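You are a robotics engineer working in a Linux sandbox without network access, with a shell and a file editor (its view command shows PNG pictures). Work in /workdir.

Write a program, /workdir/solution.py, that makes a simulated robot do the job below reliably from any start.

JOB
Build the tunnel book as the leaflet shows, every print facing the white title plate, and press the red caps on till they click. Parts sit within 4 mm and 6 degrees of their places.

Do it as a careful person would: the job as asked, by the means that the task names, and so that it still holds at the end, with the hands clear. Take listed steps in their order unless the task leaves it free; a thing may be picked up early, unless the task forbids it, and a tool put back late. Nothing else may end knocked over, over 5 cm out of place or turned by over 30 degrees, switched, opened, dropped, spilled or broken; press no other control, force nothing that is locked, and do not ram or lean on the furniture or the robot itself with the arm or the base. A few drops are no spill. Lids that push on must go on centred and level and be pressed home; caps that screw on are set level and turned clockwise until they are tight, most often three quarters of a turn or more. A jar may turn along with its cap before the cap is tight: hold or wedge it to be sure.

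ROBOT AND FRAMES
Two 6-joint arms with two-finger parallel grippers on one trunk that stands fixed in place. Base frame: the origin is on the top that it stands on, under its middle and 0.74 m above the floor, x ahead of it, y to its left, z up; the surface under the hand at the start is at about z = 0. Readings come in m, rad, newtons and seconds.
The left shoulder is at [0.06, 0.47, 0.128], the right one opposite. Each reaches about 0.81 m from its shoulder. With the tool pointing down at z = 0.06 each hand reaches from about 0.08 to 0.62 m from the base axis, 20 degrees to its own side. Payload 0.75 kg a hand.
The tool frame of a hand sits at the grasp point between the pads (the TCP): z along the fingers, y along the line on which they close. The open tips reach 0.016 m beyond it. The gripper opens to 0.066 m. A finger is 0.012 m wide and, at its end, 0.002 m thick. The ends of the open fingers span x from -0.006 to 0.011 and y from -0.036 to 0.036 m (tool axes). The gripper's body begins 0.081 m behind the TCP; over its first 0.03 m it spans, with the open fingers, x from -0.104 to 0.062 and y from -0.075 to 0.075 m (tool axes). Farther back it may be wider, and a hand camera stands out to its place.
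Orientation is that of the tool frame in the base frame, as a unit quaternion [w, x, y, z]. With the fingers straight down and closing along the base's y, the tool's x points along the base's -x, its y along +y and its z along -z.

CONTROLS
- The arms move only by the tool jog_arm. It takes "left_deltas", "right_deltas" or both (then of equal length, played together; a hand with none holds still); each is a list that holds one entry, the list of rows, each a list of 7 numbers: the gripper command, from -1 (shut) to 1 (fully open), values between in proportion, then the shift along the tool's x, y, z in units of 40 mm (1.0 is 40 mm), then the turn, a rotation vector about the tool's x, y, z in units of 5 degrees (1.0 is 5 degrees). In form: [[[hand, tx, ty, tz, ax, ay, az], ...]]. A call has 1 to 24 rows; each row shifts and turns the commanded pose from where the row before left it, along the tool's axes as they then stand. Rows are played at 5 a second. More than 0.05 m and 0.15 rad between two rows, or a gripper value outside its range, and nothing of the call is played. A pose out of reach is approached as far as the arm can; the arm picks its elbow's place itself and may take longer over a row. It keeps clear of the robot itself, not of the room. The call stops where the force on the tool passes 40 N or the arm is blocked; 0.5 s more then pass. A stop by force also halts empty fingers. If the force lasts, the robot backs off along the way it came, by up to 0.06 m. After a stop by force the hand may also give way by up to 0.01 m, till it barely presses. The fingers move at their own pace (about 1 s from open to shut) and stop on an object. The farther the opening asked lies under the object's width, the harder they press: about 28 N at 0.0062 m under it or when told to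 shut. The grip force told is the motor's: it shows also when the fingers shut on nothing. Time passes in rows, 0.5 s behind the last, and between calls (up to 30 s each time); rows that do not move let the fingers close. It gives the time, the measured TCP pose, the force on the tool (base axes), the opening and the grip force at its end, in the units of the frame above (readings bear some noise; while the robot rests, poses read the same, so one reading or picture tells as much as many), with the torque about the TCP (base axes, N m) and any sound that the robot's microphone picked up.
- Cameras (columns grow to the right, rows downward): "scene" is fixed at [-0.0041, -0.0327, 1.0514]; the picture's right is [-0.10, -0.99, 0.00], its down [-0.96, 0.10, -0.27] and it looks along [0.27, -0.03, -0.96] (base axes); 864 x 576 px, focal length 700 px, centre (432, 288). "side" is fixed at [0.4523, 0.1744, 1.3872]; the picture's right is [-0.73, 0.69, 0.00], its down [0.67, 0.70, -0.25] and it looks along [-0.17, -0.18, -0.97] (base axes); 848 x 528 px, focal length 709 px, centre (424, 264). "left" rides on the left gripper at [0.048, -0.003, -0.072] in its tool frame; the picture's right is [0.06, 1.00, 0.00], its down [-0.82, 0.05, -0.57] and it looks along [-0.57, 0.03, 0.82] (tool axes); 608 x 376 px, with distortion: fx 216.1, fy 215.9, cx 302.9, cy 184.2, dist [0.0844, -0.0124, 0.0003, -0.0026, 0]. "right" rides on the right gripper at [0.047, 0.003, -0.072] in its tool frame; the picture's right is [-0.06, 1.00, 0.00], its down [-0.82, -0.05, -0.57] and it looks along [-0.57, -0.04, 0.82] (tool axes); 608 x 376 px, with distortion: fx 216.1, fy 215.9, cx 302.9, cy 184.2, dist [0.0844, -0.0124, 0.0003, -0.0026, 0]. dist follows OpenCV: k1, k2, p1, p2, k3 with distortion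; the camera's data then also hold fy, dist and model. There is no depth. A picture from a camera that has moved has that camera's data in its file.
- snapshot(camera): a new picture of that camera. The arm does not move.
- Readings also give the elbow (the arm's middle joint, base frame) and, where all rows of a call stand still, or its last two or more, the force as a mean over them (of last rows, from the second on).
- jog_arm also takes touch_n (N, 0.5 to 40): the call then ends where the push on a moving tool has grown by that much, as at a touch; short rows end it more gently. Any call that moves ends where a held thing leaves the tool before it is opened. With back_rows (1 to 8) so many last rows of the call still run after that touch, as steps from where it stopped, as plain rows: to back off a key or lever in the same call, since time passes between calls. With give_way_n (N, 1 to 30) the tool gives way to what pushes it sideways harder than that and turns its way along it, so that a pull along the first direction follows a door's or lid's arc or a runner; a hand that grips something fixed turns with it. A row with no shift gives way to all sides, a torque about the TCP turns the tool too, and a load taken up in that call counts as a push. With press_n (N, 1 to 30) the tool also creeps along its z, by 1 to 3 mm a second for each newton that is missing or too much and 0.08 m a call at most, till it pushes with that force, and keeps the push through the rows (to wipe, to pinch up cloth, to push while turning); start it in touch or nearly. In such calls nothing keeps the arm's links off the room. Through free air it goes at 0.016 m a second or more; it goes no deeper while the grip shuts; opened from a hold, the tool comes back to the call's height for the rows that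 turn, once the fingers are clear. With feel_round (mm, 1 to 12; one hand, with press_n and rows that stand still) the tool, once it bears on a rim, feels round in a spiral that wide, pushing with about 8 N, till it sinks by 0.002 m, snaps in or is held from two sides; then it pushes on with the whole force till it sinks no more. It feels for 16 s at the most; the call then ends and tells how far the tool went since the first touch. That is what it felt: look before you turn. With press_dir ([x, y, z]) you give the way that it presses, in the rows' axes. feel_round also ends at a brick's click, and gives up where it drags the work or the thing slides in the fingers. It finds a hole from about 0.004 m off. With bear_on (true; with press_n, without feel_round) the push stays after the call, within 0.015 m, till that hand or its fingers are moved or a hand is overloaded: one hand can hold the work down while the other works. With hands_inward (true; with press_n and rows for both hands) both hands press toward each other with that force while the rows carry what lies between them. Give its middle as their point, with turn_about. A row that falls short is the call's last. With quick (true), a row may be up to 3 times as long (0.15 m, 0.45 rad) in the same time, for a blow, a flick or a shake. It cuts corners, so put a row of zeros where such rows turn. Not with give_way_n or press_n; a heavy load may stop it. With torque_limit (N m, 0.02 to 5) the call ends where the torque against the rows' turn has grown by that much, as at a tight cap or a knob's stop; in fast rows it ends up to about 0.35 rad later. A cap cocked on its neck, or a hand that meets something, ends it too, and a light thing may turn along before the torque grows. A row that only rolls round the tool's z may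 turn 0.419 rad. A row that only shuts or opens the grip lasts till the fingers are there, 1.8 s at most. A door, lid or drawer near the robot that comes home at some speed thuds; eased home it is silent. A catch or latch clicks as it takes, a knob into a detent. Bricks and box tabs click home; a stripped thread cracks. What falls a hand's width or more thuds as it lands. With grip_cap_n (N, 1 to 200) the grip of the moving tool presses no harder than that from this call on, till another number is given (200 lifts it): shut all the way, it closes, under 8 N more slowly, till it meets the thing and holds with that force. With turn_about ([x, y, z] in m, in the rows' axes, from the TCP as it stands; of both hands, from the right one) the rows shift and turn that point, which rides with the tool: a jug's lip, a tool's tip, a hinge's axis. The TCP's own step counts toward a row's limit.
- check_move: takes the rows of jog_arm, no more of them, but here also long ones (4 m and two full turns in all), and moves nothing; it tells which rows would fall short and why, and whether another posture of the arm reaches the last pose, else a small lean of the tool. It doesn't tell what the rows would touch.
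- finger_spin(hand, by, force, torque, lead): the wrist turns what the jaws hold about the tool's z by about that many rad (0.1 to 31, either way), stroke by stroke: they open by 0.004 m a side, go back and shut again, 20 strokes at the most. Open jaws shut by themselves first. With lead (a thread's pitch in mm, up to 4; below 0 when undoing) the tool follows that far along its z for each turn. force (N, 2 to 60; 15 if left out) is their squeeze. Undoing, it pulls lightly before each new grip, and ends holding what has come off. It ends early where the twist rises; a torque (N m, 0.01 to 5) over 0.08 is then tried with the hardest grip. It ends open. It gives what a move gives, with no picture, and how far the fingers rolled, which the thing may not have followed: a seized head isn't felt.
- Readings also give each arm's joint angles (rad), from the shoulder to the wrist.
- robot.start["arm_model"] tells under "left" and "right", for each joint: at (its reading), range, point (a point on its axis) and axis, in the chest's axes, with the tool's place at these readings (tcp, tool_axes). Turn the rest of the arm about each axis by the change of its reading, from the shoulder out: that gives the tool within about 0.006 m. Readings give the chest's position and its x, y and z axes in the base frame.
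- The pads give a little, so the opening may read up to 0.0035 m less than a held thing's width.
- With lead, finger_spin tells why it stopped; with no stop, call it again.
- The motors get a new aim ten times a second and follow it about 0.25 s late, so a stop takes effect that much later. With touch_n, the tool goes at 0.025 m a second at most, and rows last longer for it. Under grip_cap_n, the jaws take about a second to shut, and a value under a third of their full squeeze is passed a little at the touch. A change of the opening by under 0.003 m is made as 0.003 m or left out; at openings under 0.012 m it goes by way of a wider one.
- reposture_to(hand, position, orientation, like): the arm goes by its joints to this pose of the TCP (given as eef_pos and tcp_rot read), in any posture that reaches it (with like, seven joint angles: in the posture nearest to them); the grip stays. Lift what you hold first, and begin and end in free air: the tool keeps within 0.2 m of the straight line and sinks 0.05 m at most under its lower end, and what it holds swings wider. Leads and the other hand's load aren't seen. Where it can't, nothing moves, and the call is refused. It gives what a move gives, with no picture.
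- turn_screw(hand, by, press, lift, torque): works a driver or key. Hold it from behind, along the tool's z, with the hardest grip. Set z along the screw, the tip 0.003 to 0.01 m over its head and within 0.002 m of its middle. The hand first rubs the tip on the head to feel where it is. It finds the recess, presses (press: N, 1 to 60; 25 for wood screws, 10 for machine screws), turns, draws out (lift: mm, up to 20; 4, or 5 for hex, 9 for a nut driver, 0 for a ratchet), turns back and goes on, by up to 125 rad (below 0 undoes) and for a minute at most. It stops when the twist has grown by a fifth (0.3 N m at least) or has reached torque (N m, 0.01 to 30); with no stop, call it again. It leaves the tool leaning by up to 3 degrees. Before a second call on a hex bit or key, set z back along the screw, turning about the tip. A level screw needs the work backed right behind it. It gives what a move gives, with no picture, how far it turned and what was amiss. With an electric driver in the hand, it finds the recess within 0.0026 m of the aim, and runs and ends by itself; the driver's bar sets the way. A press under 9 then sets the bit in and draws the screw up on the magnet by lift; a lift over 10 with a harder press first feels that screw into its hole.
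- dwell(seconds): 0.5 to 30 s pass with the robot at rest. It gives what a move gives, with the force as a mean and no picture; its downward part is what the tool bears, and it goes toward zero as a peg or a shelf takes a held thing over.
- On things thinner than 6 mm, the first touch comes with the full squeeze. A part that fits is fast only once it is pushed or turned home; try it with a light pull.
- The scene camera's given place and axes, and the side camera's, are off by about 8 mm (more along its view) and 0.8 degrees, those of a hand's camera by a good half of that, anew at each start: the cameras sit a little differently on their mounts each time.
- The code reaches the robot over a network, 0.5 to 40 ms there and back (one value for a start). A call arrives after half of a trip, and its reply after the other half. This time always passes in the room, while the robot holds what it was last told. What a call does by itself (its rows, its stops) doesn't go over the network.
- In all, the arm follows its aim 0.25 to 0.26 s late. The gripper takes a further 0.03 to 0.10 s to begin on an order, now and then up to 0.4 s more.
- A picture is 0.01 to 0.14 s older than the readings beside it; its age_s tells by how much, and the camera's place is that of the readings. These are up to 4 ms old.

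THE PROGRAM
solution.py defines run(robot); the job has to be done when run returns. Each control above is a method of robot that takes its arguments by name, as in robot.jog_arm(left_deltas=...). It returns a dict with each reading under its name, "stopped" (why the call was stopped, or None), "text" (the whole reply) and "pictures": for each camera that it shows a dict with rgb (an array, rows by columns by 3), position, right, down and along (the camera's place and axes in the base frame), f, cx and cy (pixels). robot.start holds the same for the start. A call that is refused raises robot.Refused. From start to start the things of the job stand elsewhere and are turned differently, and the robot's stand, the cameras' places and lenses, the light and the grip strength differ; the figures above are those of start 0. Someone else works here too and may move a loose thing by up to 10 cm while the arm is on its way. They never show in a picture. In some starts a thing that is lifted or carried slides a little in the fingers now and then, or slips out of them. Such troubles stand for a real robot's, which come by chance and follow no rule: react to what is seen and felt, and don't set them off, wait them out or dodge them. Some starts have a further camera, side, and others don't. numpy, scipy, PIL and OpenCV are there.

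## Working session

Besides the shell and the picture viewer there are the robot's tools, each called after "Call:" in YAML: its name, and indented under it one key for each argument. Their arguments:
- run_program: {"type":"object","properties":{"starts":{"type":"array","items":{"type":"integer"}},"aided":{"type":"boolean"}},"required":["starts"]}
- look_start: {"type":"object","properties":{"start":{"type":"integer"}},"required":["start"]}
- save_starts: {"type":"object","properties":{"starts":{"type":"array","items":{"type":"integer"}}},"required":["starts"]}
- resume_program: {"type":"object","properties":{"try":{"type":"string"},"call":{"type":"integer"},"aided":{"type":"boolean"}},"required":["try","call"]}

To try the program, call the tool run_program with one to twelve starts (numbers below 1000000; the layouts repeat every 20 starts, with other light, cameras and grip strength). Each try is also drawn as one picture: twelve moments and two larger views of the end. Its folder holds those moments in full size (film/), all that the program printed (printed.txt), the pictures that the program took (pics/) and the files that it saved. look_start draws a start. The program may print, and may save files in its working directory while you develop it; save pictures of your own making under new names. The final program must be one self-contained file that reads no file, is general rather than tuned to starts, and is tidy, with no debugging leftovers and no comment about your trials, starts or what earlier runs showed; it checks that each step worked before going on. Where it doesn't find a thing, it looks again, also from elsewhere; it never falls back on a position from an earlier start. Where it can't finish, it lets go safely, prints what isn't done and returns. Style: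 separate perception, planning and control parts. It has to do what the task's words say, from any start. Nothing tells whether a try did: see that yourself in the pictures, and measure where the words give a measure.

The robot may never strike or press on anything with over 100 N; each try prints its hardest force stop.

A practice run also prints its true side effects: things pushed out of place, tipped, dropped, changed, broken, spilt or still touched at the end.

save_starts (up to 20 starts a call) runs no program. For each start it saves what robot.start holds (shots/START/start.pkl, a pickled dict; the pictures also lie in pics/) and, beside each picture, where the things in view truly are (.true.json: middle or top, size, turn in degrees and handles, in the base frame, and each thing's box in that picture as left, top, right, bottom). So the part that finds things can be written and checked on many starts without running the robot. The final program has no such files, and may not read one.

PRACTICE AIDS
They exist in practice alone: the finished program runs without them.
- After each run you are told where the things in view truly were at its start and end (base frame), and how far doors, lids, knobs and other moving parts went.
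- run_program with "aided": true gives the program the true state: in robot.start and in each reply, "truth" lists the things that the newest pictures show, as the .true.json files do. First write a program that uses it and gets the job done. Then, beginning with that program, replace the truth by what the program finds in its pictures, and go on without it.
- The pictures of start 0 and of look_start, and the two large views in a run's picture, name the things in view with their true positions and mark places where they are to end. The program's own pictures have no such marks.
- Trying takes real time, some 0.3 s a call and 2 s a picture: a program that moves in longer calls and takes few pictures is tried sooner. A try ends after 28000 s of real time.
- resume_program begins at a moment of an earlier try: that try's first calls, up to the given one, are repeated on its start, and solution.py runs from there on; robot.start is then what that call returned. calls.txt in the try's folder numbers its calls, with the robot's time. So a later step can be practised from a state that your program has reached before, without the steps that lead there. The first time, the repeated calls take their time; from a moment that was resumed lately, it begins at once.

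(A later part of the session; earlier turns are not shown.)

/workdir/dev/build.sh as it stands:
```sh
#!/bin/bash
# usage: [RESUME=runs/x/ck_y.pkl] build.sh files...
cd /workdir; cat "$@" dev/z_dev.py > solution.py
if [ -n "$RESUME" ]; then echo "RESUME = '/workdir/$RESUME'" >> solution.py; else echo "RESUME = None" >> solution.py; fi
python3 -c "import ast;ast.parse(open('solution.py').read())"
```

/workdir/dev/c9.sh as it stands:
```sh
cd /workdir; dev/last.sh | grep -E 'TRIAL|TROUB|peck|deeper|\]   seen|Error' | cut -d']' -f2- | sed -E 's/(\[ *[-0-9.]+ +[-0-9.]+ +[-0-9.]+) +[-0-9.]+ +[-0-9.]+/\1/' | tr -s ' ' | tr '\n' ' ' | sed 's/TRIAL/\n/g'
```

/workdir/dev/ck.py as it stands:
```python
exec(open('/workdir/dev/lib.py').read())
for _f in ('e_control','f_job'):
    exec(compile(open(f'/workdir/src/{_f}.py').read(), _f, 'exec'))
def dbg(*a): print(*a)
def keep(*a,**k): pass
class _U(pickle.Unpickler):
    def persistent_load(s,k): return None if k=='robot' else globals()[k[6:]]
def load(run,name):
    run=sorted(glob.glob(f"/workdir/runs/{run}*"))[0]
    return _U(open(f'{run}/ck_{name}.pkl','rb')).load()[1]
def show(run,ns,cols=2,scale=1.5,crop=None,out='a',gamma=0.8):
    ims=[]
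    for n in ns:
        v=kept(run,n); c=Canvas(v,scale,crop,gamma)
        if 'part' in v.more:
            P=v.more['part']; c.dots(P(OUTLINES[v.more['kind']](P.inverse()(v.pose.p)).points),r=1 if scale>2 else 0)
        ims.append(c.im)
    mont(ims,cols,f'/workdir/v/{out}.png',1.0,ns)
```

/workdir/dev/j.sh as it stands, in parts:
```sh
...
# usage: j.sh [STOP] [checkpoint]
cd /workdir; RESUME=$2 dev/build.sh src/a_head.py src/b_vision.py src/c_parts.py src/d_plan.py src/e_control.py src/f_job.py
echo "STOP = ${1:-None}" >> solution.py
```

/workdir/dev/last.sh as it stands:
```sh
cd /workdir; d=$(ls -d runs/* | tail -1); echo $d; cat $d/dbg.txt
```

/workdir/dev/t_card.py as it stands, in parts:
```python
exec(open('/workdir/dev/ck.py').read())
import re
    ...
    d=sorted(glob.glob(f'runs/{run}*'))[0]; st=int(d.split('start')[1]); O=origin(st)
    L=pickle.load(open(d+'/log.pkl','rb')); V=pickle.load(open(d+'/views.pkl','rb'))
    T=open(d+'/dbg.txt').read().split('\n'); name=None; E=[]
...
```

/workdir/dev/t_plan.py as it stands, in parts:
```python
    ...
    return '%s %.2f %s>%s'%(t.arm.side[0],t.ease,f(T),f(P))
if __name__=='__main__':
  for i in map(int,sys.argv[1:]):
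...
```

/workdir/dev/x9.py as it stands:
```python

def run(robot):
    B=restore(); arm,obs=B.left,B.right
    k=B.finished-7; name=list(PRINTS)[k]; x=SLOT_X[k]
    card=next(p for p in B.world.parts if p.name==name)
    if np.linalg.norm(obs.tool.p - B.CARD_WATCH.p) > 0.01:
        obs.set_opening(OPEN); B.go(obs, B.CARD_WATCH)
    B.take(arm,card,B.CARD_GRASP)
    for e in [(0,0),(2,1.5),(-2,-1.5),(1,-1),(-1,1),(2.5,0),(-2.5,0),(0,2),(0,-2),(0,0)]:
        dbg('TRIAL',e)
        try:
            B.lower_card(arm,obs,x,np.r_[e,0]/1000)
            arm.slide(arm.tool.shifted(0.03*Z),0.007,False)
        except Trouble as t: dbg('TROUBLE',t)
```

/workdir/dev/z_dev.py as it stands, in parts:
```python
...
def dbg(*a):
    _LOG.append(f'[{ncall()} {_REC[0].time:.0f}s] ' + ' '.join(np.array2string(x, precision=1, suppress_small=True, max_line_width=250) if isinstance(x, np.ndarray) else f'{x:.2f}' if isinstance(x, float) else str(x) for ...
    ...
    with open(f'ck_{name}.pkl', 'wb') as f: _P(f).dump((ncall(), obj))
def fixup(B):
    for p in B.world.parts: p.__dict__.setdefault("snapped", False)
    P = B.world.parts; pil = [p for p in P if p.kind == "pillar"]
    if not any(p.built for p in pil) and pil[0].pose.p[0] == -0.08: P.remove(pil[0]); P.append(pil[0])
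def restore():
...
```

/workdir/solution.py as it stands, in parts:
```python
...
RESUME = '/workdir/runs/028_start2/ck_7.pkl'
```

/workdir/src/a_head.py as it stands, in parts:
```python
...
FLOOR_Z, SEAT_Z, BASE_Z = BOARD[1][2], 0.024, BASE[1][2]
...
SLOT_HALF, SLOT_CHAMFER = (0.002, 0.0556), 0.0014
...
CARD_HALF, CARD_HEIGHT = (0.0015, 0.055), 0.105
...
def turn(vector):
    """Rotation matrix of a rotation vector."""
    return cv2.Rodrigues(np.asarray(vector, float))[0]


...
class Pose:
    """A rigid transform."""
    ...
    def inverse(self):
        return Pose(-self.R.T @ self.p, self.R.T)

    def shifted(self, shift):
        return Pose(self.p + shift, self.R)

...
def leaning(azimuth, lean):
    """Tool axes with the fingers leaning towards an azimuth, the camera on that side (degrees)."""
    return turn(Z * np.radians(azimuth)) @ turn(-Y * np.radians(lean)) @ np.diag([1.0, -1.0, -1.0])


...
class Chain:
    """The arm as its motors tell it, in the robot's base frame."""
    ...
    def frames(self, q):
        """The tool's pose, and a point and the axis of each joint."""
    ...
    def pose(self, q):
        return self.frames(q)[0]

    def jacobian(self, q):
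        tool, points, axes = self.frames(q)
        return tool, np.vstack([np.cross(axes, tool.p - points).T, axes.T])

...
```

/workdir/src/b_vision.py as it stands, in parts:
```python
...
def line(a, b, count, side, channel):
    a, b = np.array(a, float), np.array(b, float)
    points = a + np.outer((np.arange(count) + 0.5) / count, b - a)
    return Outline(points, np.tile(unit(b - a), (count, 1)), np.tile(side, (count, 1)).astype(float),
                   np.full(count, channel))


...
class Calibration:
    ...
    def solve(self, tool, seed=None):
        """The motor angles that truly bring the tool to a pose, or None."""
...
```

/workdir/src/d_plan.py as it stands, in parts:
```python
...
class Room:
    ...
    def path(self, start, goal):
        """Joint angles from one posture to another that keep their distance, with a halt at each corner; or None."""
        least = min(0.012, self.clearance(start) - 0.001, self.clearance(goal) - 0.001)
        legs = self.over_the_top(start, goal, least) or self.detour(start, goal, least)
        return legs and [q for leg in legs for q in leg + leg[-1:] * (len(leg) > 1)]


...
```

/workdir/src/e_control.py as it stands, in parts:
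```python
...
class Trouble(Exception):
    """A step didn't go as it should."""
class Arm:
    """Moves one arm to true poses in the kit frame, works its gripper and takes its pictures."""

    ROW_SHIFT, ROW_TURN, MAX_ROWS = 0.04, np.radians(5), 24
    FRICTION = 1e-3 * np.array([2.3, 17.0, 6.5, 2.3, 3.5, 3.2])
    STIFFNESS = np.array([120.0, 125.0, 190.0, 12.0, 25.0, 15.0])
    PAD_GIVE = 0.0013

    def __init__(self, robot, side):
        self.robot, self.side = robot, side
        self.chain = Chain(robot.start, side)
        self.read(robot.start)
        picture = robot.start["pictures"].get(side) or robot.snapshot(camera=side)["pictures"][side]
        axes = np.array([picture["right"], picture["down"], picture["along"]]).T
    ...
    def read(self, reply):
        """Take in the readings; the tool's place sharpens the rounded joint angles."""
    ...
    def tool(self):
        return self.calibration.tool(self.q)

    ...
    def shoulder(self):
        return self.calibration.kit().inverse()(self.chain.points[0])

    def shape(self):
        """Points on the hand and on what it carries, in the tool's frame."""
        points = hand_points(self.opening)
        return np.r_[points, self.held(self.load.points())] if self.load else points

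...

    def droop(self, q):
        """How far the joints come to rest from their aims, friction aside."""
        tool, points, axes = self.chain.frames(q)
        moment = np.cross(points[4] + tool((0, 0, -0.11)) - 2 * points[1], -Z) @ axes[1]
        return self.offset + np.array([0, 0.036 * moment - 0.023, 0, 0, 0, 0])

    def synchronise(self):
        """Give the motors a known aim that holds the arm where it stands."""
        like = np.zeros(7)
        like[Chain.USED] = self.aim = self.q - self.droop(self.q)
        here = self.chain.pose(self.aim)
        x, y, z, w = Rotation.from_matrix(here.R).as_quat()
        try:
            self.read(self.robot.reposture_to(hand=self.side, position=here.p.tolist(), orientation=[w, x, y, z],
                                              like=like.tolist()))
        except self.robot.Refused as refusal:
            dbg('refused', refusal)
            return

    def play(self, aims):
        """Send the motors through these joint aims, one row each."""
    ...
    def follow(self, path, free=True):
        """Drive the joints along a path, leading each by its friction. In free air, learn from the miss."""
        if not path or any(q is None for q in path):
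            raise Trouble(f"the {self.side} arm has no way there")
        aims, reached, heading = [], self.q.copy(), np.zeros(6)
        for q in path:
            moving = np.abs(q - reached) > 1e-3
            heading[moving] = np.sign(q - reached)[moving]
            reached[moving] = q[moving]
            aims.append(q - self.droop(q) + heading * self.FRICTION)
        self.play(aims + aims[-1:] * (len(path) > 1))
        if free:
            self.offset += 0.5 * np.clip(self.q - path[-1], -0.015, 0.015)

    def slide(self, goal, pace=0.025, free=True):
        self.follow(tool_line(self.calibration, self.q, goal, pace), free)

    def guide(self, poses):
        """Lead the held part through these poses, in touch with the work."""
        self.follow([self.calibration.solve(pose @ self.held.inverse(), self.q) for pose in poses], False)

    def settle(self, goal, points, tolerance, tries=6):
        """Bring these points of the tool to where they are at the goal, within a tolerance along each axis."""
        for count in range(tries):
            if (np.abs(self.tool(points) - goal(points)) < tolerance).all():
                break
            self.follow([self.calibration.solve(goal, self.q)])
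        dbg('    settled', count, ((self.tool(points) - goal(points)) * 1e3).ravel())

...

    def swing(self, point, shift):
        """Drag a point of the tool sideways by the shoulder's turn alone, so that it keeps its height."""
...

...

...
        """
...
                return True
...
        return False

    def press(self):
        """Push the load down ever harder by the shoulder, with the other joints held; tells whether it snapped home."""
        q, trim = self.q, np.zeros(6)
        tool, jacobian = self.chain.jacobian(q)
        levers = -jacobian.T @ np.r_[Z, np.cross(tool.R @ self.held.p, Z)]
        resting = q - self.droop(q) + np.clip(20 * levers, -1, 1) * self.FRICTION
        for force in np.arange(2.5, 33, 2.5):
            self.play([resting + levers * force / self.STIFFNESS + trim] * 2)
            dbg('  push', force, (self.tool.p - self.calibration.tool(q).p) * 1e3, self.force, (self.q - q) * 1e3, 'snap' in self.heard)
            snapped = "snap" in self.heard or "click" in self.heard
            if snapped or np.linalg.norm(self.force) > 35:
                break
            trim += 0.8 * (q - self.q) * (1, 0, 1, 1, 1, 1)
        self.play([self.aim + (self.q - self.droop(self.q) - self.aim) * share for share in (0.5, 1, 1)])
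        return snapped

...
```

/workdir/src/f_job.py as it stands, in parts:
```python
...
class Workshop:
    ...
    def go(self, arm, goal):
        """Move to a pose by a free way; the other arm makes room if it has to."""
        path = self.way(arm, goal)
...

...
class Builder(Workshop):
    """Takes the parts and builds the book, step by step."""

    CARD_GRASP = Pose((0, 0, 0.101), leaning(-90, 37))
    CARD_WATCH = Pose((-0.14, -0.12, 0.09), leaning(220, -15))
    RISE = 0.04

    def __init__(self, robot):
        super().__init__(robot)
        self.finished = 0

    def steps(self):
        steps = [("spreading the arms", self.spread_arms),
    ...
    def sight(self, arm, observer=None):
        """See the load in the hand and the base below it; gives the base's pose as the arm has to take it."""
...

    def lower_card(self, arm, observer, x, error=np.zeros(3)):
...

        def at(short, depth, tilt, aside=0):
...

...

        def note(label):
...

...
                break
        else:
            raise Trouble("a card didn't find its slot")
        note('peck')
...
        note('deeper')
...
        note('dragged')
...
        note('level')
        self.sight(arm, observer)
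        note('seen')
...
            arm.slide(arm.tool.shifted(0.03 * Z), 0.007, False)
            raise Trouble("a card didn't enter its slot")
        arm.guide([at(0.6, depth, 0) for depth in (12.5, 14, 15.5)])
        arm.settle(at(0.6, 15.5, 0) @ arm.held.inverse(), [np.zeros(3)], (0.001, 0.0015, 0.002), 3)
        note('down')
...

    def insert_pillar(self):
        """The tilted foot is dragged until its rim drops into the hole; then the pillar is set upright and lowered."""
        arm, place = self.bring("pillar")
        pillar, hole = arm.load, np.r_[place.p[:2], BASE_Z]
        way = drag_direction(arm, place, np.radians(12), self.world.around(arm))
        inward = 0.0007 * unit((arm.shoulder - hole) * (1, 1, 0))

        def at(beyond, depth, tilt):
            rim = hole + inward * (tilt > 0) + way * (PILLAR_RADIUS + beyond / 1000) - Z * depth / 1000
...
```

```bash
cd /workdir && python3 - <<'E'
p='src/f_job.py'; s=open(p).read()
old=s[s.index("    def lower_card(self"):s.index("    def insert_pillar(self")]
new='''    def lower_card(self, arm, observer, x, error=np.zeros(3)):
        """A low corner taps its way into the slot and is drawn to its end; then the card is levelled and lowered."""
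        slot, foot = Pose(X * x), np.array([Y, -Y]) * CARD_HALF[1]

        def at(short, depth, tilt, aside=0):
            corner = np.array([aside, 1000 * SLOT_HALF[1] - short, 1000 * BASE_Z - depth]) / 1000 + error
            return slot @ Pose(corner, turn(-X * np.radians(tilt))) @ Pose(foot[1])

        def corners_in_slot():
            return 1000 * ((slot.inverse() @ arm.tool @ arm.held)(foot) - BASE_Z * Z)

        def note(label):
            dbg('  ' + label, (corners_in_slot() - np.array([Y, -Y]) * 55.6).ravel())

        self.go(arm, at(5, -20, 8, 3.5) @ arm.held.inverse())
        slot = self.sight(arm, observer) @ slot
        for reach in (3.5, 6):
            arm.slide(at(5, -12, 8, reach) @ arm.held.inverse(), 0.006)
            arm.settle(at(5, -12, 8, reach) @ arm.held.inverse(), arm.held(foot), (0.001, 0.0015, 0.003))
            if arm.tap(arm.held(foot[0]), slot(BASE_Z * Z)[2], -X * reach / 500):
                break
        else:
            raise Trouble("a card didn't find its slot")
        note('peck')
        aside, along, _ = corners_in_slot()[0] - 1000 * error
        short = 1000 * SLOT_HALF[1] - along
        arm.guide([at(short, depth, 8, aside) for depth in (6, 7.5, 9)])
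        note('deeper')
        arm.guide([at(left, depth, 8, aside) for left, depth in np.linspace((short, 9), (-1.5, 10.3), 7)[1:]])
        note('dragged')
        arm.guide([at(left, 10.5, tilt, aside) for left, tilt in ((-1.8, 6.5), (-2.1, 5), (-2.3, 3.5), (-2, 2), (-0.5, 0))])
        note('level')
        self.sight(arm, observer)
        note('seen')
        if corners_in_slot()[:, 2].max() > -3.5:
            arm.slide(arm.tool.shifted(0.03 * Z), 0.007, False)
            raise Trouble("a card didn't enter its slot")
        arm.guide([at(0.6, depth, 0) for depth in (12.5, 14, 15.5)])
        arm.settle(at(0.6, 15.5, 0) @ arm.held.inverse(), [np.zeros(3)], (0.001, 0.0015, 0.002), 3)
        note('down')
        return slot.shifted(SEAT_Z * Z)

'''
s=s.replace(old,new).replace("leaning(-90, 40))\n    CARD_WATCH","leaning(-90, 37))\n    CARD_WATCH")
open(p,'w').write(s)
p='src/e_control.py'; s=open(p).read()
old=s[s.index("    def swing(self"):s.index("    def press(self")]
new='''    def turn_for(self, joint, point, shift):
        """The turn of a single joint that moves a point of the tool along a shift by its length."""
        nudge = np.eye(6)[joint] * 1e-3
        return nudge * (shift @ shift) / (shift @ (self.calibration.tool(self.q + nudge)(point) - self.tool(point)))

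    def swing(self, point, shift):
        """Drag a point of the tool sideways by the shoulder's turn alone, so that it keeps its height."""
        sweep = self.turn_for(0, point, shift)
        self.play([self.aim + sweep * share + np.sign(sweep) * self.FRICTION for share in (0.25, 0.5, 0.75, 1)])

    def tap(self, point, level, shift):
        """Tap a point of the tool on a surface, step by step along a shift, until it sinks in; tells whether it did.

        Only the shoulder's two joints move, so that the friction of the others doesn't scatter the taps.
        """
        down, sweep = self.turn_for(1, point, -0.001 * Z), self.turn_for(0, point, shift)
        aim, moving = self.aim.copy(), np.sign(down + sweep) * self.FRICTION
        aim[:2] = (self.q - self.droop(self.q) + moving)[:2]
        self.play([aim + down * k for k in (2, 4, 6)])
        low = self.aim + down * (1000 * (self.tool(point)[2] - level) + 5)
        high = low - 11 * down - 2 * np.sign(down) * self.FRICTION
        for share in np.arange(0, 1.01, 0.0008 / np.linalg.norm(shift)):
            self.play([aim + sweep * share for aim in (high, high, low - 6 * down, low - 3 * down, low)][2 * (share == 0):])
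            dbg('    tap', self.tool(point) * 1e3)
            if self.tool(point)[2] < level - 0.0026:
                return True
        self.play([high + sweep] * 2)
        return False

'''
open(p,'w').write(s.replace(old,new))
E
sed -i 's/landed|peck/peck/' dev/c9.sh; RESUME=runs/028_start2/ck_7.pkl dev/build.sh src/[a-f]_*.py dev/x9.py
```

```text
(no output)
```

Call:
resume_program:
  try: "runs/028_start2"
  call: 61

```text
start 2: the program ran to its end; ended at 277 s after 157 calls; force stops 0; side effects: tunnel card orange is still touched; picture: runs/033_start2/film.png
truly, at the start (base frame, m): black scene card middle [0.325, 0.15, 0.071], turned -90.0 degrees; green scene card middle [0.445, 0.15, 0.071], turned -90.0 degrees; teal scene card middle [0.245, 0.15, 0.071], turned -90.0 degrees; blue scene card middle [0.365, 0.15, 0.071], turned -90.0 degrees; purple scene card middle [0.285, 0.15, 0.071], turned -90.0 degrees; orange scene card middle [0.405, 0.15, 0.071], turned -90.0 degrees; pillar middle [0.255, -0.23, 0.08], turned 90.0 degrees; pillar middle [0.315, -0.23, 0.08], turned 90.0 degrees; pillar middle [0.375, -0.23, 0.08], turned 90.0 degrees; pillar middle [0.435, -0.23, 0.08], turned 90.0 degrees; top rail middle [0.335, -0.352, 0.023], turned -90.0 degrees; top rail middle [0.431, -0.44, 0.023], turned 92.0 degrees; red end cap middle [0.16, -0.287, 0.009], turned -162.0 degrees; red end cap middle [0.206, -0.324, 0.027], turned 175.0 degrees; red end cap middle [0.478, -0.213, 0.027], turned -116.0 degrees; red end cap middle [0.512, -0.277, 0.027], turned -179.0 degrees
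truly, at the end (base frame, m): black scene card middle [0.325, 0.15, 0.071], turned -90.0 degrees; green scene card middle [0.445, 0.15, 0.071], turned -90.0 degrees; teal scene card middle [0.245, 0.15, 0.071], turned -90.0 degrees; blue scene card middle [0.365, 0.15, 0.071], turned -90.0 degrees; purple scene card middle [0.285, 0.15, 0.071], turned -90.0 degrees; orange scene card middle [0.39, -0.079, 0.112], turned -90.0 degrees; pillar middle [0.255, -0.23, 0.08], turned 90.0 degrees; pillar middle [0.315, -0.23, 0.08], turned 90.0 degrees; pillar middle [0.375, -0.23, 0.08], turned 90.0 degrees; pillar middle [0.435, -0.23, 0.08], turned 90.0 degrees; top rail middle [0.335, -0.352, 0.023], turned -90.0 degrees; top rail middle [0.431, -0.44, 0.023], turned 92.0 degrees; red end cap middle [0.16, -0.287, 0.009], turned -162.0 degrees; red end cap middle [0.206, -0.324, 0.027], turned 175.0 degrees; red end cap middle [0.478, -0.213, 0.027], turned -116.0 degrees; red end cap middle [0.512, -0.277, 0.027], turned -179.0 degrees
```

```bash
cd /workdir && dev/c9.sh; echo; dev/last.sh | grep -E 'TRIAL|  tap' | sed -E 's/.*tap \[ *([-0-9.]+) +([-0-9.]+) +([-0-9.]+) *\]/\1:\3/; s/.*TRIAL/TRIAL/' | tr '\n' ' ' | sed 's/TRIAL/\n/g'
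```

```text
 
 (0, 0)  peck [-0.3 -3.8 -7.1 5.8]  deeper [ -0.1 -3.8 -18.5 -4. ]  seen [-0.6 -0.1 -9.6 -8.5]  
 (2, 1.5)  peck [-0. -2.5 -3.8 9.2]  deeper [ -0.8 -3.3 -18.6 -3.7]  seen [-0.4 -1.1 -6.4 -1.9]  TROUBLE a card didn't enter its slot  
 (-2, -1.5)  peck [-1. -6. -3.1 11.1]  deeper [ -0. -4.6 -15.4 -0.6]  seen [-0.3 -0.4 -4.5 -3.1]  TROUBLE a card didn't enter its slot  
 (1, -1)  peck [-0.5 -6.1 -3.4 10. ]  deeper [ 0.5 -3.2 -17.9 -3. ]  seen [-0.6 -1.1 -5.3 -2.8]  TROUBLE a card didn't enter its slot  
 (-1, 1)  peck [-0.4 -3. -3.2 10.4]  deeper [ 0.4 -2.8 -17.3 -2.9]  seen [-0.5 0. -4.1 -0.4]  TROUBLE a card didn't enter its slot  
 (2.5, 0)  peck [-0.6 -4.3 -4.2 9.4]  deeper [ -0.6 -3.5 -11.7 3.5]  seen [-0.5 -0.1 -4.4 -2.8]  TROUBLE a card didn't enter its slot  
 (-2.5, 0)  peck [-1.3 -2.9 -2.6 10.7]  deeper [ -1.1 -2.4 -10.9 4.5]  seen [-1. -0.3 -3.5 0.2]  TROUBLE a card didn't enter its slot  
 (0, 2)  peck [-0.1 -0.9 -3.5 9.9]  deeper [ -0.4 -1. -12.9 2.8]  seen [-0.2 -0.5 -5. -0.1]  TROUBLE a card didn't enter its slot  
 (0, -2)  peck [-0. -4.9 -4.4 8.6]  deeper [ -1. -4.9 -11.7 3.3]  seen [ 0. -0.8 -5.4 -3.9]  
 (0, 0)  peck [-0.6 -1.8 -4.4 8.2]  deeper [ -1.2 -1.8 -11.6 3.5]  seen [-0.4 0.7 -6.4 -5.5] 

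 (0, 0) 58.2:42.1 57.3:41.7 54.6:34.9 
 (2, 1.5) 58.9:41.9 58.6:41.9 56.9:41.8 55.:38.2 
 (-2, -1.5) 53.9:41.1 53.6:40.9 53.7:38.9 
 (1, -1) 57.8:42.3 57.7:42.2 57.1:41.9 54.4:38.6 
 (-1, 1) 54.4:38.8 
 (2.5, 0) 58.9:41.9 56.7:42. 57.8:41.5 54.:37.8 
 (-2.5, 0) 54.3:40.9 54.3:40.6 53.5:39.4 
 (0, 2) 54.3:38.5 
 (0, -2) 54.6:37.4 
 (0, 0) 54.9:40.5 54.3:37.7 
```

```bash
cd /workdir && cat > dev/t_fr.py <<'E'
exec(open('/workdir/dev/ck.py').read())
def replay(d):
    L=pickle.load(open(d+'/log.pkl','rb')); S=L['start']; out={}
    for side in ('left','right'):
        ch=Chain(S,side); cmd=None; rec=[]; A=Arm.__new__(Arm); A.chain=ch; A.side=side; A.offset=np.zeros(6); qprev=None
        for n,e in enumerate(L['log']):
            if 'out' not in e: continue
            if e['name']=='reposture_to' and e['kw']['hand']==side:
                aim=np.array(e['kw']['like'])[Chain.USED]; cmd=ch.pose(aim); A.read(e['out']); qprev=A.q.copy()
            elif e['name']=='jog_arm' and side+'_deltas' in e['kw'] and cmd is not None:
                rows=np.array(e['kw'][side+'_deltas'][0]); path=[aim]
                for r in rows:
                    cmd=cmd@Pose(r[1:4]*0.04,turn(r[4:]*np.radians(5))); q=ch.solve(cmd,path[-1])
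                    if q is None: break
                    path.append(q)
                aim=path[-1]; A.read(e['out']); path=np.array(path)
                run_=np.zeros(6)
                for j in range(6):
                    dd=np.diff(path[:,j]); dd=dd[np.abs(dd)>2e-4]
                    if len(dd):
                        s=np.sign(dd[-1]); k=len(dd)
                        while k>0 and np.sign(dd[k-1])==s: k-=1
                        run_[j]=dd[k:].sum()
                rec.append(dict(n=n+1,aim=aim,q=A.q.copy(),run=run_,droop=A.droop(A.q),z=ch.pose(A.q).p[2],moved=A.q-qprev,rows=len(rows))); qprev=A.q.copy()
        out[side]=rec
    return out
if __name__=='__main__':
  for d in sorted(glob.glob('runs/028_*')):
    R=replay(d)
    for side,rec in R.items():
        s=''
        for j in range(6):
            r=[x for x in rec if abs(x['run'][j])>2.6*Arm.FRICTION[j]+0.003]
            e=np.array([(x['q']-x['aim']-x['droop'])[j] for x in r]); sg=np.array([np.sign(x['run'][j]) for x in r])
            up,dn=np.median(e[sg>0]),np.median(e[sg<0]); sd=1.48*np.median(np.abs(e-np.where(sg>0,up,dn)))
            s+=' | %4.1f %5.1f %3.1f'%((dn-up)/2*1e3,(up+dn)/2*1e3,sd*1e3)
        print(d[-1],side[0],len(rec),s)
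E
python3 dev/t_fr.py
```

```text
0 l 96  |  2.4   1.7 1.2 | 19.4  13.0 4.5 |  7.7  10.9 2.8 |  2.2  -1.7 4.4 |  4.3  -3.7 3.9 |  4.2  -1.2 3.7
0 r 42  |  2.8   0.1 1.6 | 15.9  15.4 5.4 |  7.4   5.0 2.4 |  1.5  -2.7 2.1 |  4.4   0.6 3.1 |  2.5   0.9 2.5
2 l 181  |  2.8   2.3 3.4 | 19.8   8.0 3.5 |  9.7  10.1 5.8 |  3.4  -5.3 4.2 |  4.5  -0.6 5.1 |  2.6   3.4 6.0
2 r 154  |  2.8   0.0 3.2 | 17.1  13.6 5.4 |  9.2   8.1 4.5 |  3.6  -1.4 4.6 |  5.6  -1.3 4.4 |  3.3  -0.9 5.9
3 l 173  |  2.0  -0.4 2.3 | 19.0  12.8 3.4 |  8.6   6.3 4.2 |  3.0  -2.4 3.3 |  4.3   0.9 4.2 |  3.4  -1.4 4.0
3 r 126  |  1.8   1.5 2.8 | 18.4  12.9 3.0 |  7.3   7.0 4.1 |  2.7  -3.3 5.3 |  3.2   1.2 4.4 |  3.3   1.7 6.0
4 l 14  |  2.8  -1.0 1.8 | 16.6  13.1 3.4 |  9.6   6.3 2.8 |  3.2  -1.8 1.2 |  4.8   0.7 2.3 |  1.9  -0.9 2.4
4 r 35  |  4.3  -2.0 3.5 | 15.9  13.7 4.0 |  8.6   5.3 6.1 |  2.7  -2.0 3.2 |  6.8   0.7 5.3 |  2.8  -2.1 3.9
5 l 187  |  3.6   0.1 3.3 | 15.6  17.3 4.5 |  8.4   4.2 5.7 |  2.5  -2.5 3.2 |  5.5  -1.4 4.6 |  2.8   0.9 5.7
5 r 145  |  2.0   0.9 3.5 | 17.1  11.7 5.8 |  9.1  10.0 7.1 |  2.7  -2.4 3.8 |  2.6  -1.7 6.5 |  2.3  -0.1 6.8
6 l 178  |  2.3   0.4 1.9 | 18.5  15.4 3.5 |  8.7   7.0 5.6 |  2.6  -1.8 4.1 |  4.1  -0.5 3.7 |  3.1  -3.8 5.5
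6 r 73  |  3.0  -1.4 1.8 | 18.9  13.1 2.5 |  7.2   6.9 3.7 |  2.0  -1.5 2.9 |  5.3   1.4 4.6 |  2.6  -1.5 3.6
7 l 26  |  3.6   1.4 1.9 | 16.1  15.2 4.9 |  7.1   5.7 5.3 |  3.9  -5.3 6.0 |  4.1   0.1 5.0 |  4.4   5.0 4.7
7 r 56  |  2.4   0.5 1.7 | 17.1  15.7 3.8 |  7.1   5.7 3.7 |  2.0  -1.9 4.7 |  5.0   1.0 3.8 |  3.7  -0.2 3.3
8 l 168  |  1.8   1.4 3.2 | 17.7  10.2 4.8 |  6.1   6.5 3.5 |  1.2  -3.8 4.3 |  2.3   0.3 3.4 |  1.8   2.0 4.6
8 r 162  |  3.1  -0.4 1.7 | 17.9  12.3 4.8 |  8.4   7.4 7.0 |  4.1  -0.9 4.6 |  4.6  -0.0 5.0 |  3.4  -0.1 5.7
```

```bash
cd /workdir && cat > dev/t_fr2.py <<'E'
src=open('/workdir/dev/t_fr.py').read().split("if __name__")[0]; exec(src)
np.set_printoptions(precision=1)
def feats(ch,x):
    tool,P,Ax=ch.frames(x['q']); _,J=ch.jacobian(x['q']); Ji=np.linalg.inv(J)
    Ad=np.eye(6); p=tool.p-np.array([0.33,0,0.2]); Ad[:3,3:]=-np.array([[0,-p[2],p[1]],[p[2],0,-p[0]],[-p[1],p[0],0]])
    hand=tool((0,0,-0.11))
    g=lambda c,j: np.cross(c-P[j],-Z)@Ax[j]
    G=np.zeros((6,6)); G[1,0]=g(hand,1); G[1,1]=g(P[2],1); G[2,2]=g(hand,2); G[3,3]=g(hand,3); G[4,4]=g(hand,4); G[1,5]=g(P[4],1)
    S=np.diag(np.sign(x['run']))
    return dict(E=Ji@Ad,G=G,F=-S,C=np.eye(6),L=-S*np.abs([0,g(hand,1)+g(P[4],1)-0.6,g(hand,2)-0.3,g(hand,3),g(hand,4),0]))
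D={}
for d in ['runs/028_start%d'%k for k in (2,3,5,6,8)]:
    R=replay(d); S=pickle.load(open(d+'/log.pkl','rb'))['start']
    for side,rec in R.items():
        ch=Chain(S,side); Fs=[feats(ch,x) for x in rec]
        m=np.array([np.abs(x['run'])>2.6*Arm.FRICTION+0.003 for x in rec]); y=np.array([x['q']-x['aim'] for x in rec])
        D[d,side]=(Fs,m,y)
pickle.dump(D,open('v/fr.pkl','wb'))
for keys in ('FCG','FEG','FEGC'):
  print(keys)
  for (d,side),(Fs,m,y) in D.items():
    A=np.array([np.hstack([f[k] for k in keys]) for f in Fs]); w=m*1.0
    for it in range(6):
        W=np.sqrt(w).ravel(); c=np.linalg.lstsq(np.r_[A.reshape(-1,A.shape[-1])*W[:,None],1e-2*np.eye(A.shape[-1])],np.r_[y.ravel()*W,np.zeros(A.shape[-1])],rcond=None)[0]
        r=y-A@c; w=m/(1+(r/0.002)**2)
    print(d[-1],side[0],np.array([1.48e3*np.median(np.abs(r[m[:,j],j])) for j in range(6)]),*(['  ',c[6:]*1e3] if keys=='FEG' else []))
E
python3 dev/t_fr2.py
```

```text
FCG
2 l [3.4 2.6 6.1 4.3 5.1 6. ]
2 r [3.2 4.1 4.8 3.6 4.2 5.8]
3 l [2.3 3.4 3.9 3.2 4.1 4.1]
3 r [2.9 3.2 4.1 4.9 4.6 5.9]
5 l [3.5 3.5 5.6 3.2 4.9 5.7]
5 r [3.4 5.9 7.1 3.3 6.  6.9]
6 l [1.9 4.1 5.2 4.4 3.7 5.6]
6 r [2.  2.8 3.9 2.6 3.8 3.8]
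8 l [3.2 3.9 3.6 3.9 3.6 4.5]
8 r [1.8 2.8 7.1 3.  5.3 5.6]
FEG
2 l [2.8 3.6 5.2 3.2 4.9 5.6]    [ -1.2   0.2   2.3  -2.3  -3.3   2.3  77.1  23.4  16.9  81.8  81.2 -33.9]
2 r [3.  4.7 4.4 3.8 4.4 5.3]    [-0.8 -0.2 -0.4  0.3  1.3  0.7 30.9 -9.9 17.3 95.5  7.6 19.8]
3 l [2.3 3.3 3.8 3.5 4.3 3.9]    [  0.3  -0.    1.   -1.8  -1.2  -0.   45.5  48.2  24.  107.7  20.9 -10.8]
3 r [2.6 3.1 4.  4.2 4.  5.1]    [-0.4  0.2  0.7  0.3 -2.1 -0.3 39.4  8.4 23.1 84.1 24.3  8.5]
5 l [3.4 3.9 4.8 2.9 4.6 5.1]    [  0.6  -0.4  -0.4  -0.3  -1.2   1.3 107.1  37.4  15.1  81.4  32.2 -67.5]
5 r [4.  5.5 7.8 3.6 5.5 4.9]    [ -0.5  -0.1  -0.7  -1.1  -2.3   2.6 -13.9  13.2  23.6  52.   58.   53.6]
6 l [2.5 3.  4.6 3.2 3.4 4.4]    [  0.6  -1.3  -0.5  -0.   -1.4  -5.    2.2  67.7  47.2  64.1 -73.3  17.6]
6 r [2.1 2.4 2.5 2.1 3.6 3. ]    [-0.  -0.9  0.9 -0.6 -1.1  0.6 45.3 26.5 19.5 46.6 60.3  2.4]
8 l [2.8 4.4 3.3 3.6 3.3 5.6]    [ -0.9  -0.2   1.7  -2.9  -0.7   0.2  30.7  45.7  16.7 140.6  35.6   6. ]
8 r [2.2 2.7 5.8 4.1 5.3 6. ]    [  0.1  -0.3  -0.   -0.5  -1.5   1.1  53.9  14.4  23.9  53.8  -3.7 -14.1]
FEGC
2 l [2.2 3.8 5.4 3.2 4.8 6. ]
2 r [3.2 4.  4.9 3.7 4.3 5.6]
3 l [2.3 3.5 4.  3.3 4.  4.1]
3 r [2.5 3.1 4.  4.2 4.3 5. ]
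5 l [3.4 3.2 4.5 3.1 4.3 4.7]
5 r [4.6 5.1 8.6 3.1 6.2 4.9]
6 l [2.3 2.9 4.3 3.4 3.6 3.9]
6 r [2.1 2.3 2.7 1.9 3.5 2.7]
8 l [3.  3.7 3.1 3.5 3.4 4.9]
8 r [2.2 2.9 5.7 3.6 4.7 5.5]
```

```bash
cd /workdir && cat > dev/t_fr3.py <<'E'
src=open('/workdir/dev/t_fr.py').read().split("if __name__")[0]; exec(src)
rec=replay('runs/028_start5')['left']
im=np.full((720,1200,3),255,np.uint8)
for j in range(6):
    y0=60+120*j; cv2.line(im,(0,y0),(1200,y0),(200,200,200)); cv2.putText(im,'j%d'%(j+1),(2,y0-45),0,0.5,(0,0,0))
    for k,x in enumerate(rec):
        full=abs(x['run'][j])>2.6*Arm.FRICTION[j]+0.003
        e=(x['q']-x['aim']-x['droop'])[j]+np.sign(x['run'][j])*Arm.FRICTION[j]-(0,0.013,0.006,0,0,0)[j]
        if full: cv2.circle(im,(10+6*k,int(y0-e*3000)),2 if x['rows']<12 else 4,(0,0,255) if x['run'][j]>0 else (255,0,0),-1)
        cv2.circle(im,(10+6*k,int(y0-(x['q'][j]-np.median([r['q'][j] for r in rec]))*30)),1,(0,160,0),-1)
cv2.imwrite('v/a.png',im)
E
python3 dev/t_fr3.py
```

```text
(no output)
```

View /workdir/v/a.png

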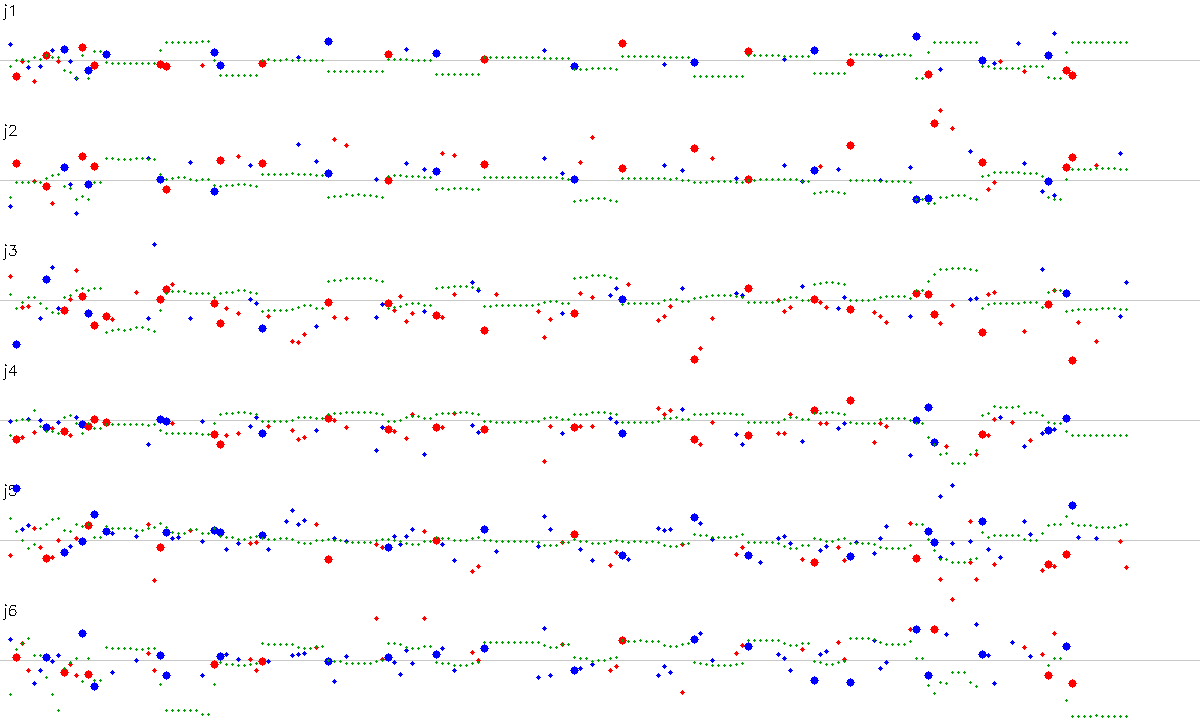

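```bash
cd /workdir && dev/last.sh | grep -E 'TRIAL|peck|deeper|dragged|level|\]   seen|in hand|settled' | cut -d']' -f2- | cut -c1-90 | sed -n '10,27p;46,63p'
```

```text
   in hand 74 79 [ 0.2 -0.5  0.1 -6.6 -1.7 -0.4] at [54.7  0.8 32.9]
   seen [-0.6 -0.1 -9.6  0.1  1.1 -8.5]
     settled 0 [ 0.1  0.4 -0.9]
 TRIAL (2, 1.5)
   in hand 72 79 [-0.2  0.4 -0.1  6.3  2.   0.2] at [61.9 -1.8 65.8]
     settled 1 [-0.5  1.3 -1.4 -0.4  1.3 -1.8]
   peck [-0.  -2.5 -3.8 -0.2 -0.5  9.2]
   deeper [ -0.8  -3.3 -18.6  -0.3  -1.1  -3.7]
   dragged [-0.8 -1.  -9.2 -1.5  1.4  7.1]
   level [-0.9  1.2 -4.9 -0.9  2.4 -3.5]
   in hand 71 75 [  0.4  -2.2   0.1 -28.2  -3.8  -1.1] at [54.7  0.6 37.8]
   seen [-0.4 -1.1 -6.4 -0.6  0.2 -1.9]
 TRIAL (-2, -1.5)
   in hand 71 75 [-0.4  0.1  0.1  1.9  4.1  1.1] at [55.8 -5.3 68.7]
     settled 0 [ 0.   0.9 -0.3  0.4  0.8 -0.6]
   peck [-1.  -6.  -3.1 -0.7 -3.9 11.1]
   deeper [ -0.   -4.6 -15.4   0.4  -2.4  -0.6]
   dragged [ -0.7  -1.6 -10.4  -0.9   0.8   5.9]
   level [-0.8  2.  -3.1 -0.4  3.2 -2.4]
   in hand 70 77 [  0.3  -1.9   0.5 -27.2  -2.1  -0.5] at [54.6  1.9 39.8]
   seen [-0.5  0.  -4.1 -0.2  1.3 -0.4]
 TRIAL (2.5, 0)
   in hand 68 74 [-0.3  0.  -0.8  8.   2.4  0.5] at [60.  -4.  68.4]
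     settled 0 [-0.1  0.1  0.8  0.2  0.2  1. ]
   peck [-0.6 -4.3 -4.2 -0.7 -2.2  9.4]
   deeper [ -0.6  -3.5 -11.7  -0.4  -1.2   3.5]
   dragged [-1.2 -1.5 -9.4 -1.6  0.8  6.6]
   level [-0.7  0.4 -4.3 -0.8  1.6 -3.4]
   in hand 70 73 [ 0.3 -0.5  0.3 -6.9 -3.1  0.1] at [54.3  1.6 38.4]
   seen [-0.5 -0.1 -4.4 -0.5  1.1 -2.8]
 TRIAL (-2.5, 0)
   in hand 67 73 [-0.2 -0.3 -0.4  0.1  2.  -1.3] at [55.5 -4.7 69.5]
     settled 0 [ 0.7  0.1 -0.3  0.6  0.1 -0.5]
   peck [-1.3 -2.9 -2.6 -1.4 -0.9 10.7]
   deeper [ -1.1  -2.4 -10.9  -1.2  -0.1   4.5]
   dragged [-1.6 -0.6 -8.7 -1.7  1.8  7.4]
```

```bash
cd /workdir && cat > dev/t_fr4.py <<'E'
exec(open('/workdir/dev/ck.py').read())
np.set_printoptions(precision=0)
B=load(sys.argv[2],sys.argv[3]); A=getattr(B,sys.argv[4]); side=A.side; ch=A.chain; aim=A.aim; cmd=ch.pose(aim); A.offset*=0
d=glob.glob('runs/%s*'%sys.argv[1])[0]; L=pickle.load(open(d+'/log.pkl','rb')); lo,hi=map(int,sys.argv[5:7])
for n,e in enumerate(L['log']):
    if e['name']=='jog_arm' and side+'_deltas' in e['kw']:
        rows=np.array(e['kw'][side+'_deltas'][0]); a0=aim; q0=A.q
        for r in rows:
            cmd=cmd@Pose(r[1:4]*0.04,turn(r[4:]*np.radians(5))); aim=ch.solve(cmd,aim)
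        A.read(e['out'])
        if lo<=n+1+L['base']<=hi: print(n+1+L['base'],len(rows),'dq',(A.q-q0)*1e3,'res',(A.q-aim-A.droop(A.q))*1e3,'q3 %.2f'%A.q[2],'F',A.force)
E
dev/last.sh | grep -E 'TRIAL|deeper|level' | sed -n '16,21p' | cut -c1-30; python3 dev/t_fr4.py 033 028_start2 7 left 148 172
```

```text
[143 198s] TRIAL (2.5, 0)
[153 209s]   deeper [ -0.6  -3
[155 213s]   level [-0.7  0.4 
[158 215s] TRIAL (-2.5, 0)
[167 225s]   deeper [ -1.1  -2
[169 229s]   level [-1.4  0.7 
148 3 dq [ 0. -0. 13.  4. -5. -4.] res [  1. -14.  20.  -6.  -3.   3.] q3 1.02 F [-13.  16.  -5.]
149 3 dq [ 0. 16. -0. -0. -5. -1.] res [  2. -21.  20.  -6.  -8.   2.] q3 1.02 F [-15.  18.  -2.]
150 5 dq [ 3. -0. -1. -2.  5.  3.] res [  3. -21.  19.  -8.  -3.   5.] q3 1.02 F [-9. 11.  1.]
151 5 dq [  0.   0.   4.   7. -11. -12.] res [  1. -21.  22.  -1. -14.  -7.] q3 1.03 F [ 2. -1.  5.]
152 5 dq [ 3. -0. 10. -2.  1.  5.] res [  3. -22.  32.  -3. -12.  -2.] q3 1.04 F [-10.  13.  -0.]
153 4 dq [  2. -23.  70.  19. -63. -38.] res [  0.  -3.  15. -10.  -5.   3.] q3 1.11 F [ 1. -0.  0.]
154 7 dq [ -3. -17.  25.  13. -10. -19.] res [ 9. 31.  5. -8. -4.  4.] q3 1.13 F [ 18. -23.   1.]
155 6 dq [  40.  113. -253. -192.  195.  193.] res [  1. -19.  29.  -6.  -9.  -2.] q3 0.88 F [-16.  22.  -6.]
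158 6 dq [ -0.  -2. -96. -16.  86.  44.] res [  3.  -8.  30.  -4. -14.   1.] q3 0.78 F [-10.  13.  -6.]
159 7 dq [ -35.  -89.  206.  147. -168. -145.] res [  8.  31.   4. -16.   2.  10.] q3 0.99 F [ 19. -23.   3.]
162 3 dq [ -4.   0.  28.  12. -21. -17.] res [  5.  35.  -2. -14.   8.   9.] q3 1.02 F [ 18. -22.   3.]
163 3 dq [  0.   0.  14.  10. -10.  -9.] res [  1. -11.  12.  -4.  -2.  -0.] q3 1.03 F [ 6. -7.  5.]
164 3 dq [ 0. 14.  0. -3. -0.  2.] res [  2. -18.  13.  -7.  -2.   2.] q3 1.03 F [-3.  4.  2.]
165 5 dq [ 1. -1.  4. -0. -5. -2.] res [  1. -19.  16.  -7.  -7.  -0.] q3 1.03 F [1. 0. 5.]
166 5 dq [-0.  2. -1. -2.  6.  2.] res [ -0. -17.  16.  -9.  -1.   2.] q3 1.03 F [-4.  7.  2.]
167 4 dq [ -0. -23.  74.  28. -66. -48.] res [ 3. -2. 11. -9. -2. -0.] q3 1.11 F [ 6. -6.  2.]
168 7 dq [ -2. -15.  21.   7. -10. -10.] res [  8.  30.   5. -10.  -3.   5.] q3 1.13 F [ 17. -22.   1.]
169 6 dq [  39.  112. -250. -183.  192.  189.] res [ -1. -23.  35.  -2. -13.  -2.] q3 0.88 F [-15.  22.  -6.]
172 6 dq [  0.   2. -88. -18.  83.  47.] res [  4.  -3.  35.  -8. -15.   6.] q3 0.79 F [-12.  14.  -9.]
```

```bash
cd /workdir && cat > dev/t_fr5.py <<'E'
src=open('/workdir/dev/t_fr.py').read().split("if __name__")[0]; exec(src)
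np.set_printoptions(precision=1)
rows=[]
for d in sorted(glob.glob('runs/028_*')):
    R=replay(d); S=pickle.load(open(d+'/log.pkl','rb'))['start']
    for side,rec in R.items():
        ch=Chain(S,side)
        for x in rec:
            tool,P,Ax=ch.frames(x['q']); hand=tool((0,0,-0.11)); g=lambda c,j: np.cross(c-P[j],-Z)@Ax[j]
            rows.append(dict(id=d[-1]+side[0],e=x['q']-x['aim'],run=x['run'],q=x['q'],m=[0,g(hand,1)+g(P[4],1),g(hand,2)+g(P[4],2),g(hand,3),g(hand,4),0],moved=x['moved'],n=x['rows']))
pickle.dump(rows,open('v/fr.pkl','wb'))
for j,edges in ((1,[0.2,0.5,0.6,0.7,0.8,0.9,1.0,1.1,1.4]),(2,[0,0.3,0.4,0.5,0.55,0.6,0.65,0.8]),(3,[-.2,-.05,-.02,0.02,0.05,.2]),(4,[-.2,-.05,-.02,0.02,0.05,.2])):
    print('joint',j+1)
    r=[x for x in rows if abs(x['run'][j])>3*Arm.FRICTION[j]+0.005]
    m=np.array([x['m'][j] for x in r]); e=np.array([x['e'][j] for x in r])*1e3; sg=np.array([np.sign(x['run'][j]) for x in r])
    for a,b in zip(edges,edges[1:]):
        k=(m>=a)&(m<b); u,dn=e[k&(sg>0)],e[k&(sg<0)]
        if len(u)>2 and len(dn)>2: print('  m %.2f n %3d %3d  fr %.1f mean %.1f  sd %.1f %.1f'%(np.median(m[k]),len(u),len(dn),(np.median(dn)-np.median(u))/2,(np.median(dn)+np.median(u))/2,1.48*np.median(abs(u-np.median(u))),1.48*np.median(abs(dn-np.median(dn)))))
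E
python3 dev/t_fr5.py
```

```text
joint 2
  m 0.45 n  24  24  fr 12.5 mean 8.5  sd 4.9 3.9
  m 0.53 n  43  76  fr 13.2 mean 11.5  sd 5.3 3.4
  m 0.65 n  36  27  fr 16.2 mean 15.6  sd 1.6 3.5
  m 0.74 n  42  45  fr 17.5 mean 17.8  sd 2.8 4.3
  m 0.86 n  62  51  fr 18.7 mean 20.6  sd 3.2 3.7
  m 0.94 n  66  42  fr 19.3 mean 24.0  sd 4.0 5.3
  m 1.03 n  45  27  fr 21.5 mean 26.5  sd 3.3 3.1
  m 1.14 n  31  12  fr 19.8 mean 23.8  sd 6.8 10.4
joint 3
  m 0.48 n  50  12  fr 6.8 mean 5.8  sd 2.9 3.0
  m 0.53 n  88  45  fr 7.9 mean 6.6  sd 5.2 3.4
  m 0.58 n 212 162  fr 8.2 mean 6.9  sd 5.3 5.1
  m 0.62 n 290 184  fr 8.5 mean 7.9  sd 5.9 6.9
joint 4
  m -0.05 n  41   7  fr 4.0 mean -2.7  sd 2.9 5.7
  m -0.03 n 352 243  fr 2.6 mean -3.1  sd 3.7 3.9
  m -0.00 n 112 164  fr 2.4 mean -1.1  sd 4.4 3.7
  m 0.02 n   3  13  fr 0.9 mean 3.9  sd 0.9 8.3
  m 0.06 n   3   7  fr 7.2 mean 2.9  sd 0.6 0.8
joint 5
  m -0.02 n  20  25  fr 6.7 mean -2.1  sd 2.8 2.5
  m 0.00 n 319 338  fr 4.4 mean -0.1  sd 4.6 5.1
  m 0.03 n 116 330  fr 3.8 mean -0.1  sd 4.4 4.9
  m 0.05 n  16  24  fr 4.1 mean 0.4  sd 6.6 6.3
```

```bash
cd /workdir && python3 - <<'E'
p='src/e_control.py'; s=open(p).read()
s=s.replace("    FRICTION = 1e-3 * np.array([2.3, 17.0, 6.5, 2.3, 3.5, 3.2])\n","")
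old=s[s.index("    def droop(self"):s.index("    def synchronise(self")]
new='''    def leverage(self, q):
        """The lever (m) with which the weights of wrist and hand bear on the shoulder."""
        tool, points, axes = self.chain.frames(q)
        return np.cross(points[4] + tool((0, 0, -0.11)) - 2 * points[1], -Z) @ axes[1]

    def droop(self, q):
        """How far the joints come to rest from their aims, friction aside."""
        return self.offset + 1e-3 * np.array([0, 31 * self.leverage(q) - 5.5, 7, -2, 0, 0])

    def friction(self, q):
        """How far the joints trail their aims."""
        return 1e-3 * np.array([2.6, 5.5 + 15 * self.leverage(q), 8.2, 2.6, 4.1, 3.0])

'''
s=s.replace(old,new)
s=s.replace("heading * self.FRICTION)","heading * self.friction(q))").replace("np.sign(sweep) * self.FRICTION","np.sign(sweep) * self.friction(self.q)").replace("np.sign(down + sweep) * self.FRICTION","np.sign(down + sweep) * self.friction(self.q)").replace("np.sign(down) * self.FRICTION","np.sign(down) * self.friction(self.q)").replace("-1, 1) * self.FRICTION","-1, 1) * self.friction(q)")
assert 'FRICTION' not in s
open(p,'w').write(s)
p='src/f_job.py'; s=open(p).read()
old=s[s.index("        aside, along, _ = corners_in_slot"):s.index("        note('level')")]
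new='''        (aside, along, low), (_, _, high) = corners_in_slot() - 1000 * error
        short, tilt = 1000 * SLOT_HALF[1] - along, np.degrees((high - low) / (2000 * CARD_HALF[1]))
        arm.guide([at(short, depth, tilt, aside) for depth in (6, 7.5, 9)])
        note('deeper')
        arm.guide([at(*stage, aside) for stage in np.linspace((short, 9, tilt), (-1.5, 10, tilt), 7)[1:]])
        note('dragged')
        arm.guide([at(*stage, aside) for stage in np.linspace((-1.5, 10, tilt), (-2, 12, 1), 7)[1:]] + [at(-0.5, 12.5, 0, aside)])
'''
s=s.replace(old,new).replace("(12.5, 14, 15.5)","(13.5, 14.5, 15.5)")
open(p,'w').write(s)
p='dev/z_dev.py'; s=open(p).read()
s=s.replace("def fixup(B):\n","def fixup(B):\n    if '/028_' in RESUME:\n        for a in B.world.arms: a.offset = a.offset - (0, 0.0135, 0.007, -0.002, 0, 0)\n")
open(p,'w').write(s)
E
sed -i 's/peck|deeper|/peck|deeper|dragged|/' dev/c9.sh; RESUME=runs/028_start2/ck_7.pkl dev/build.sh src/[a-f]_*.py dev/x9.py
```

```text
(no output)
```

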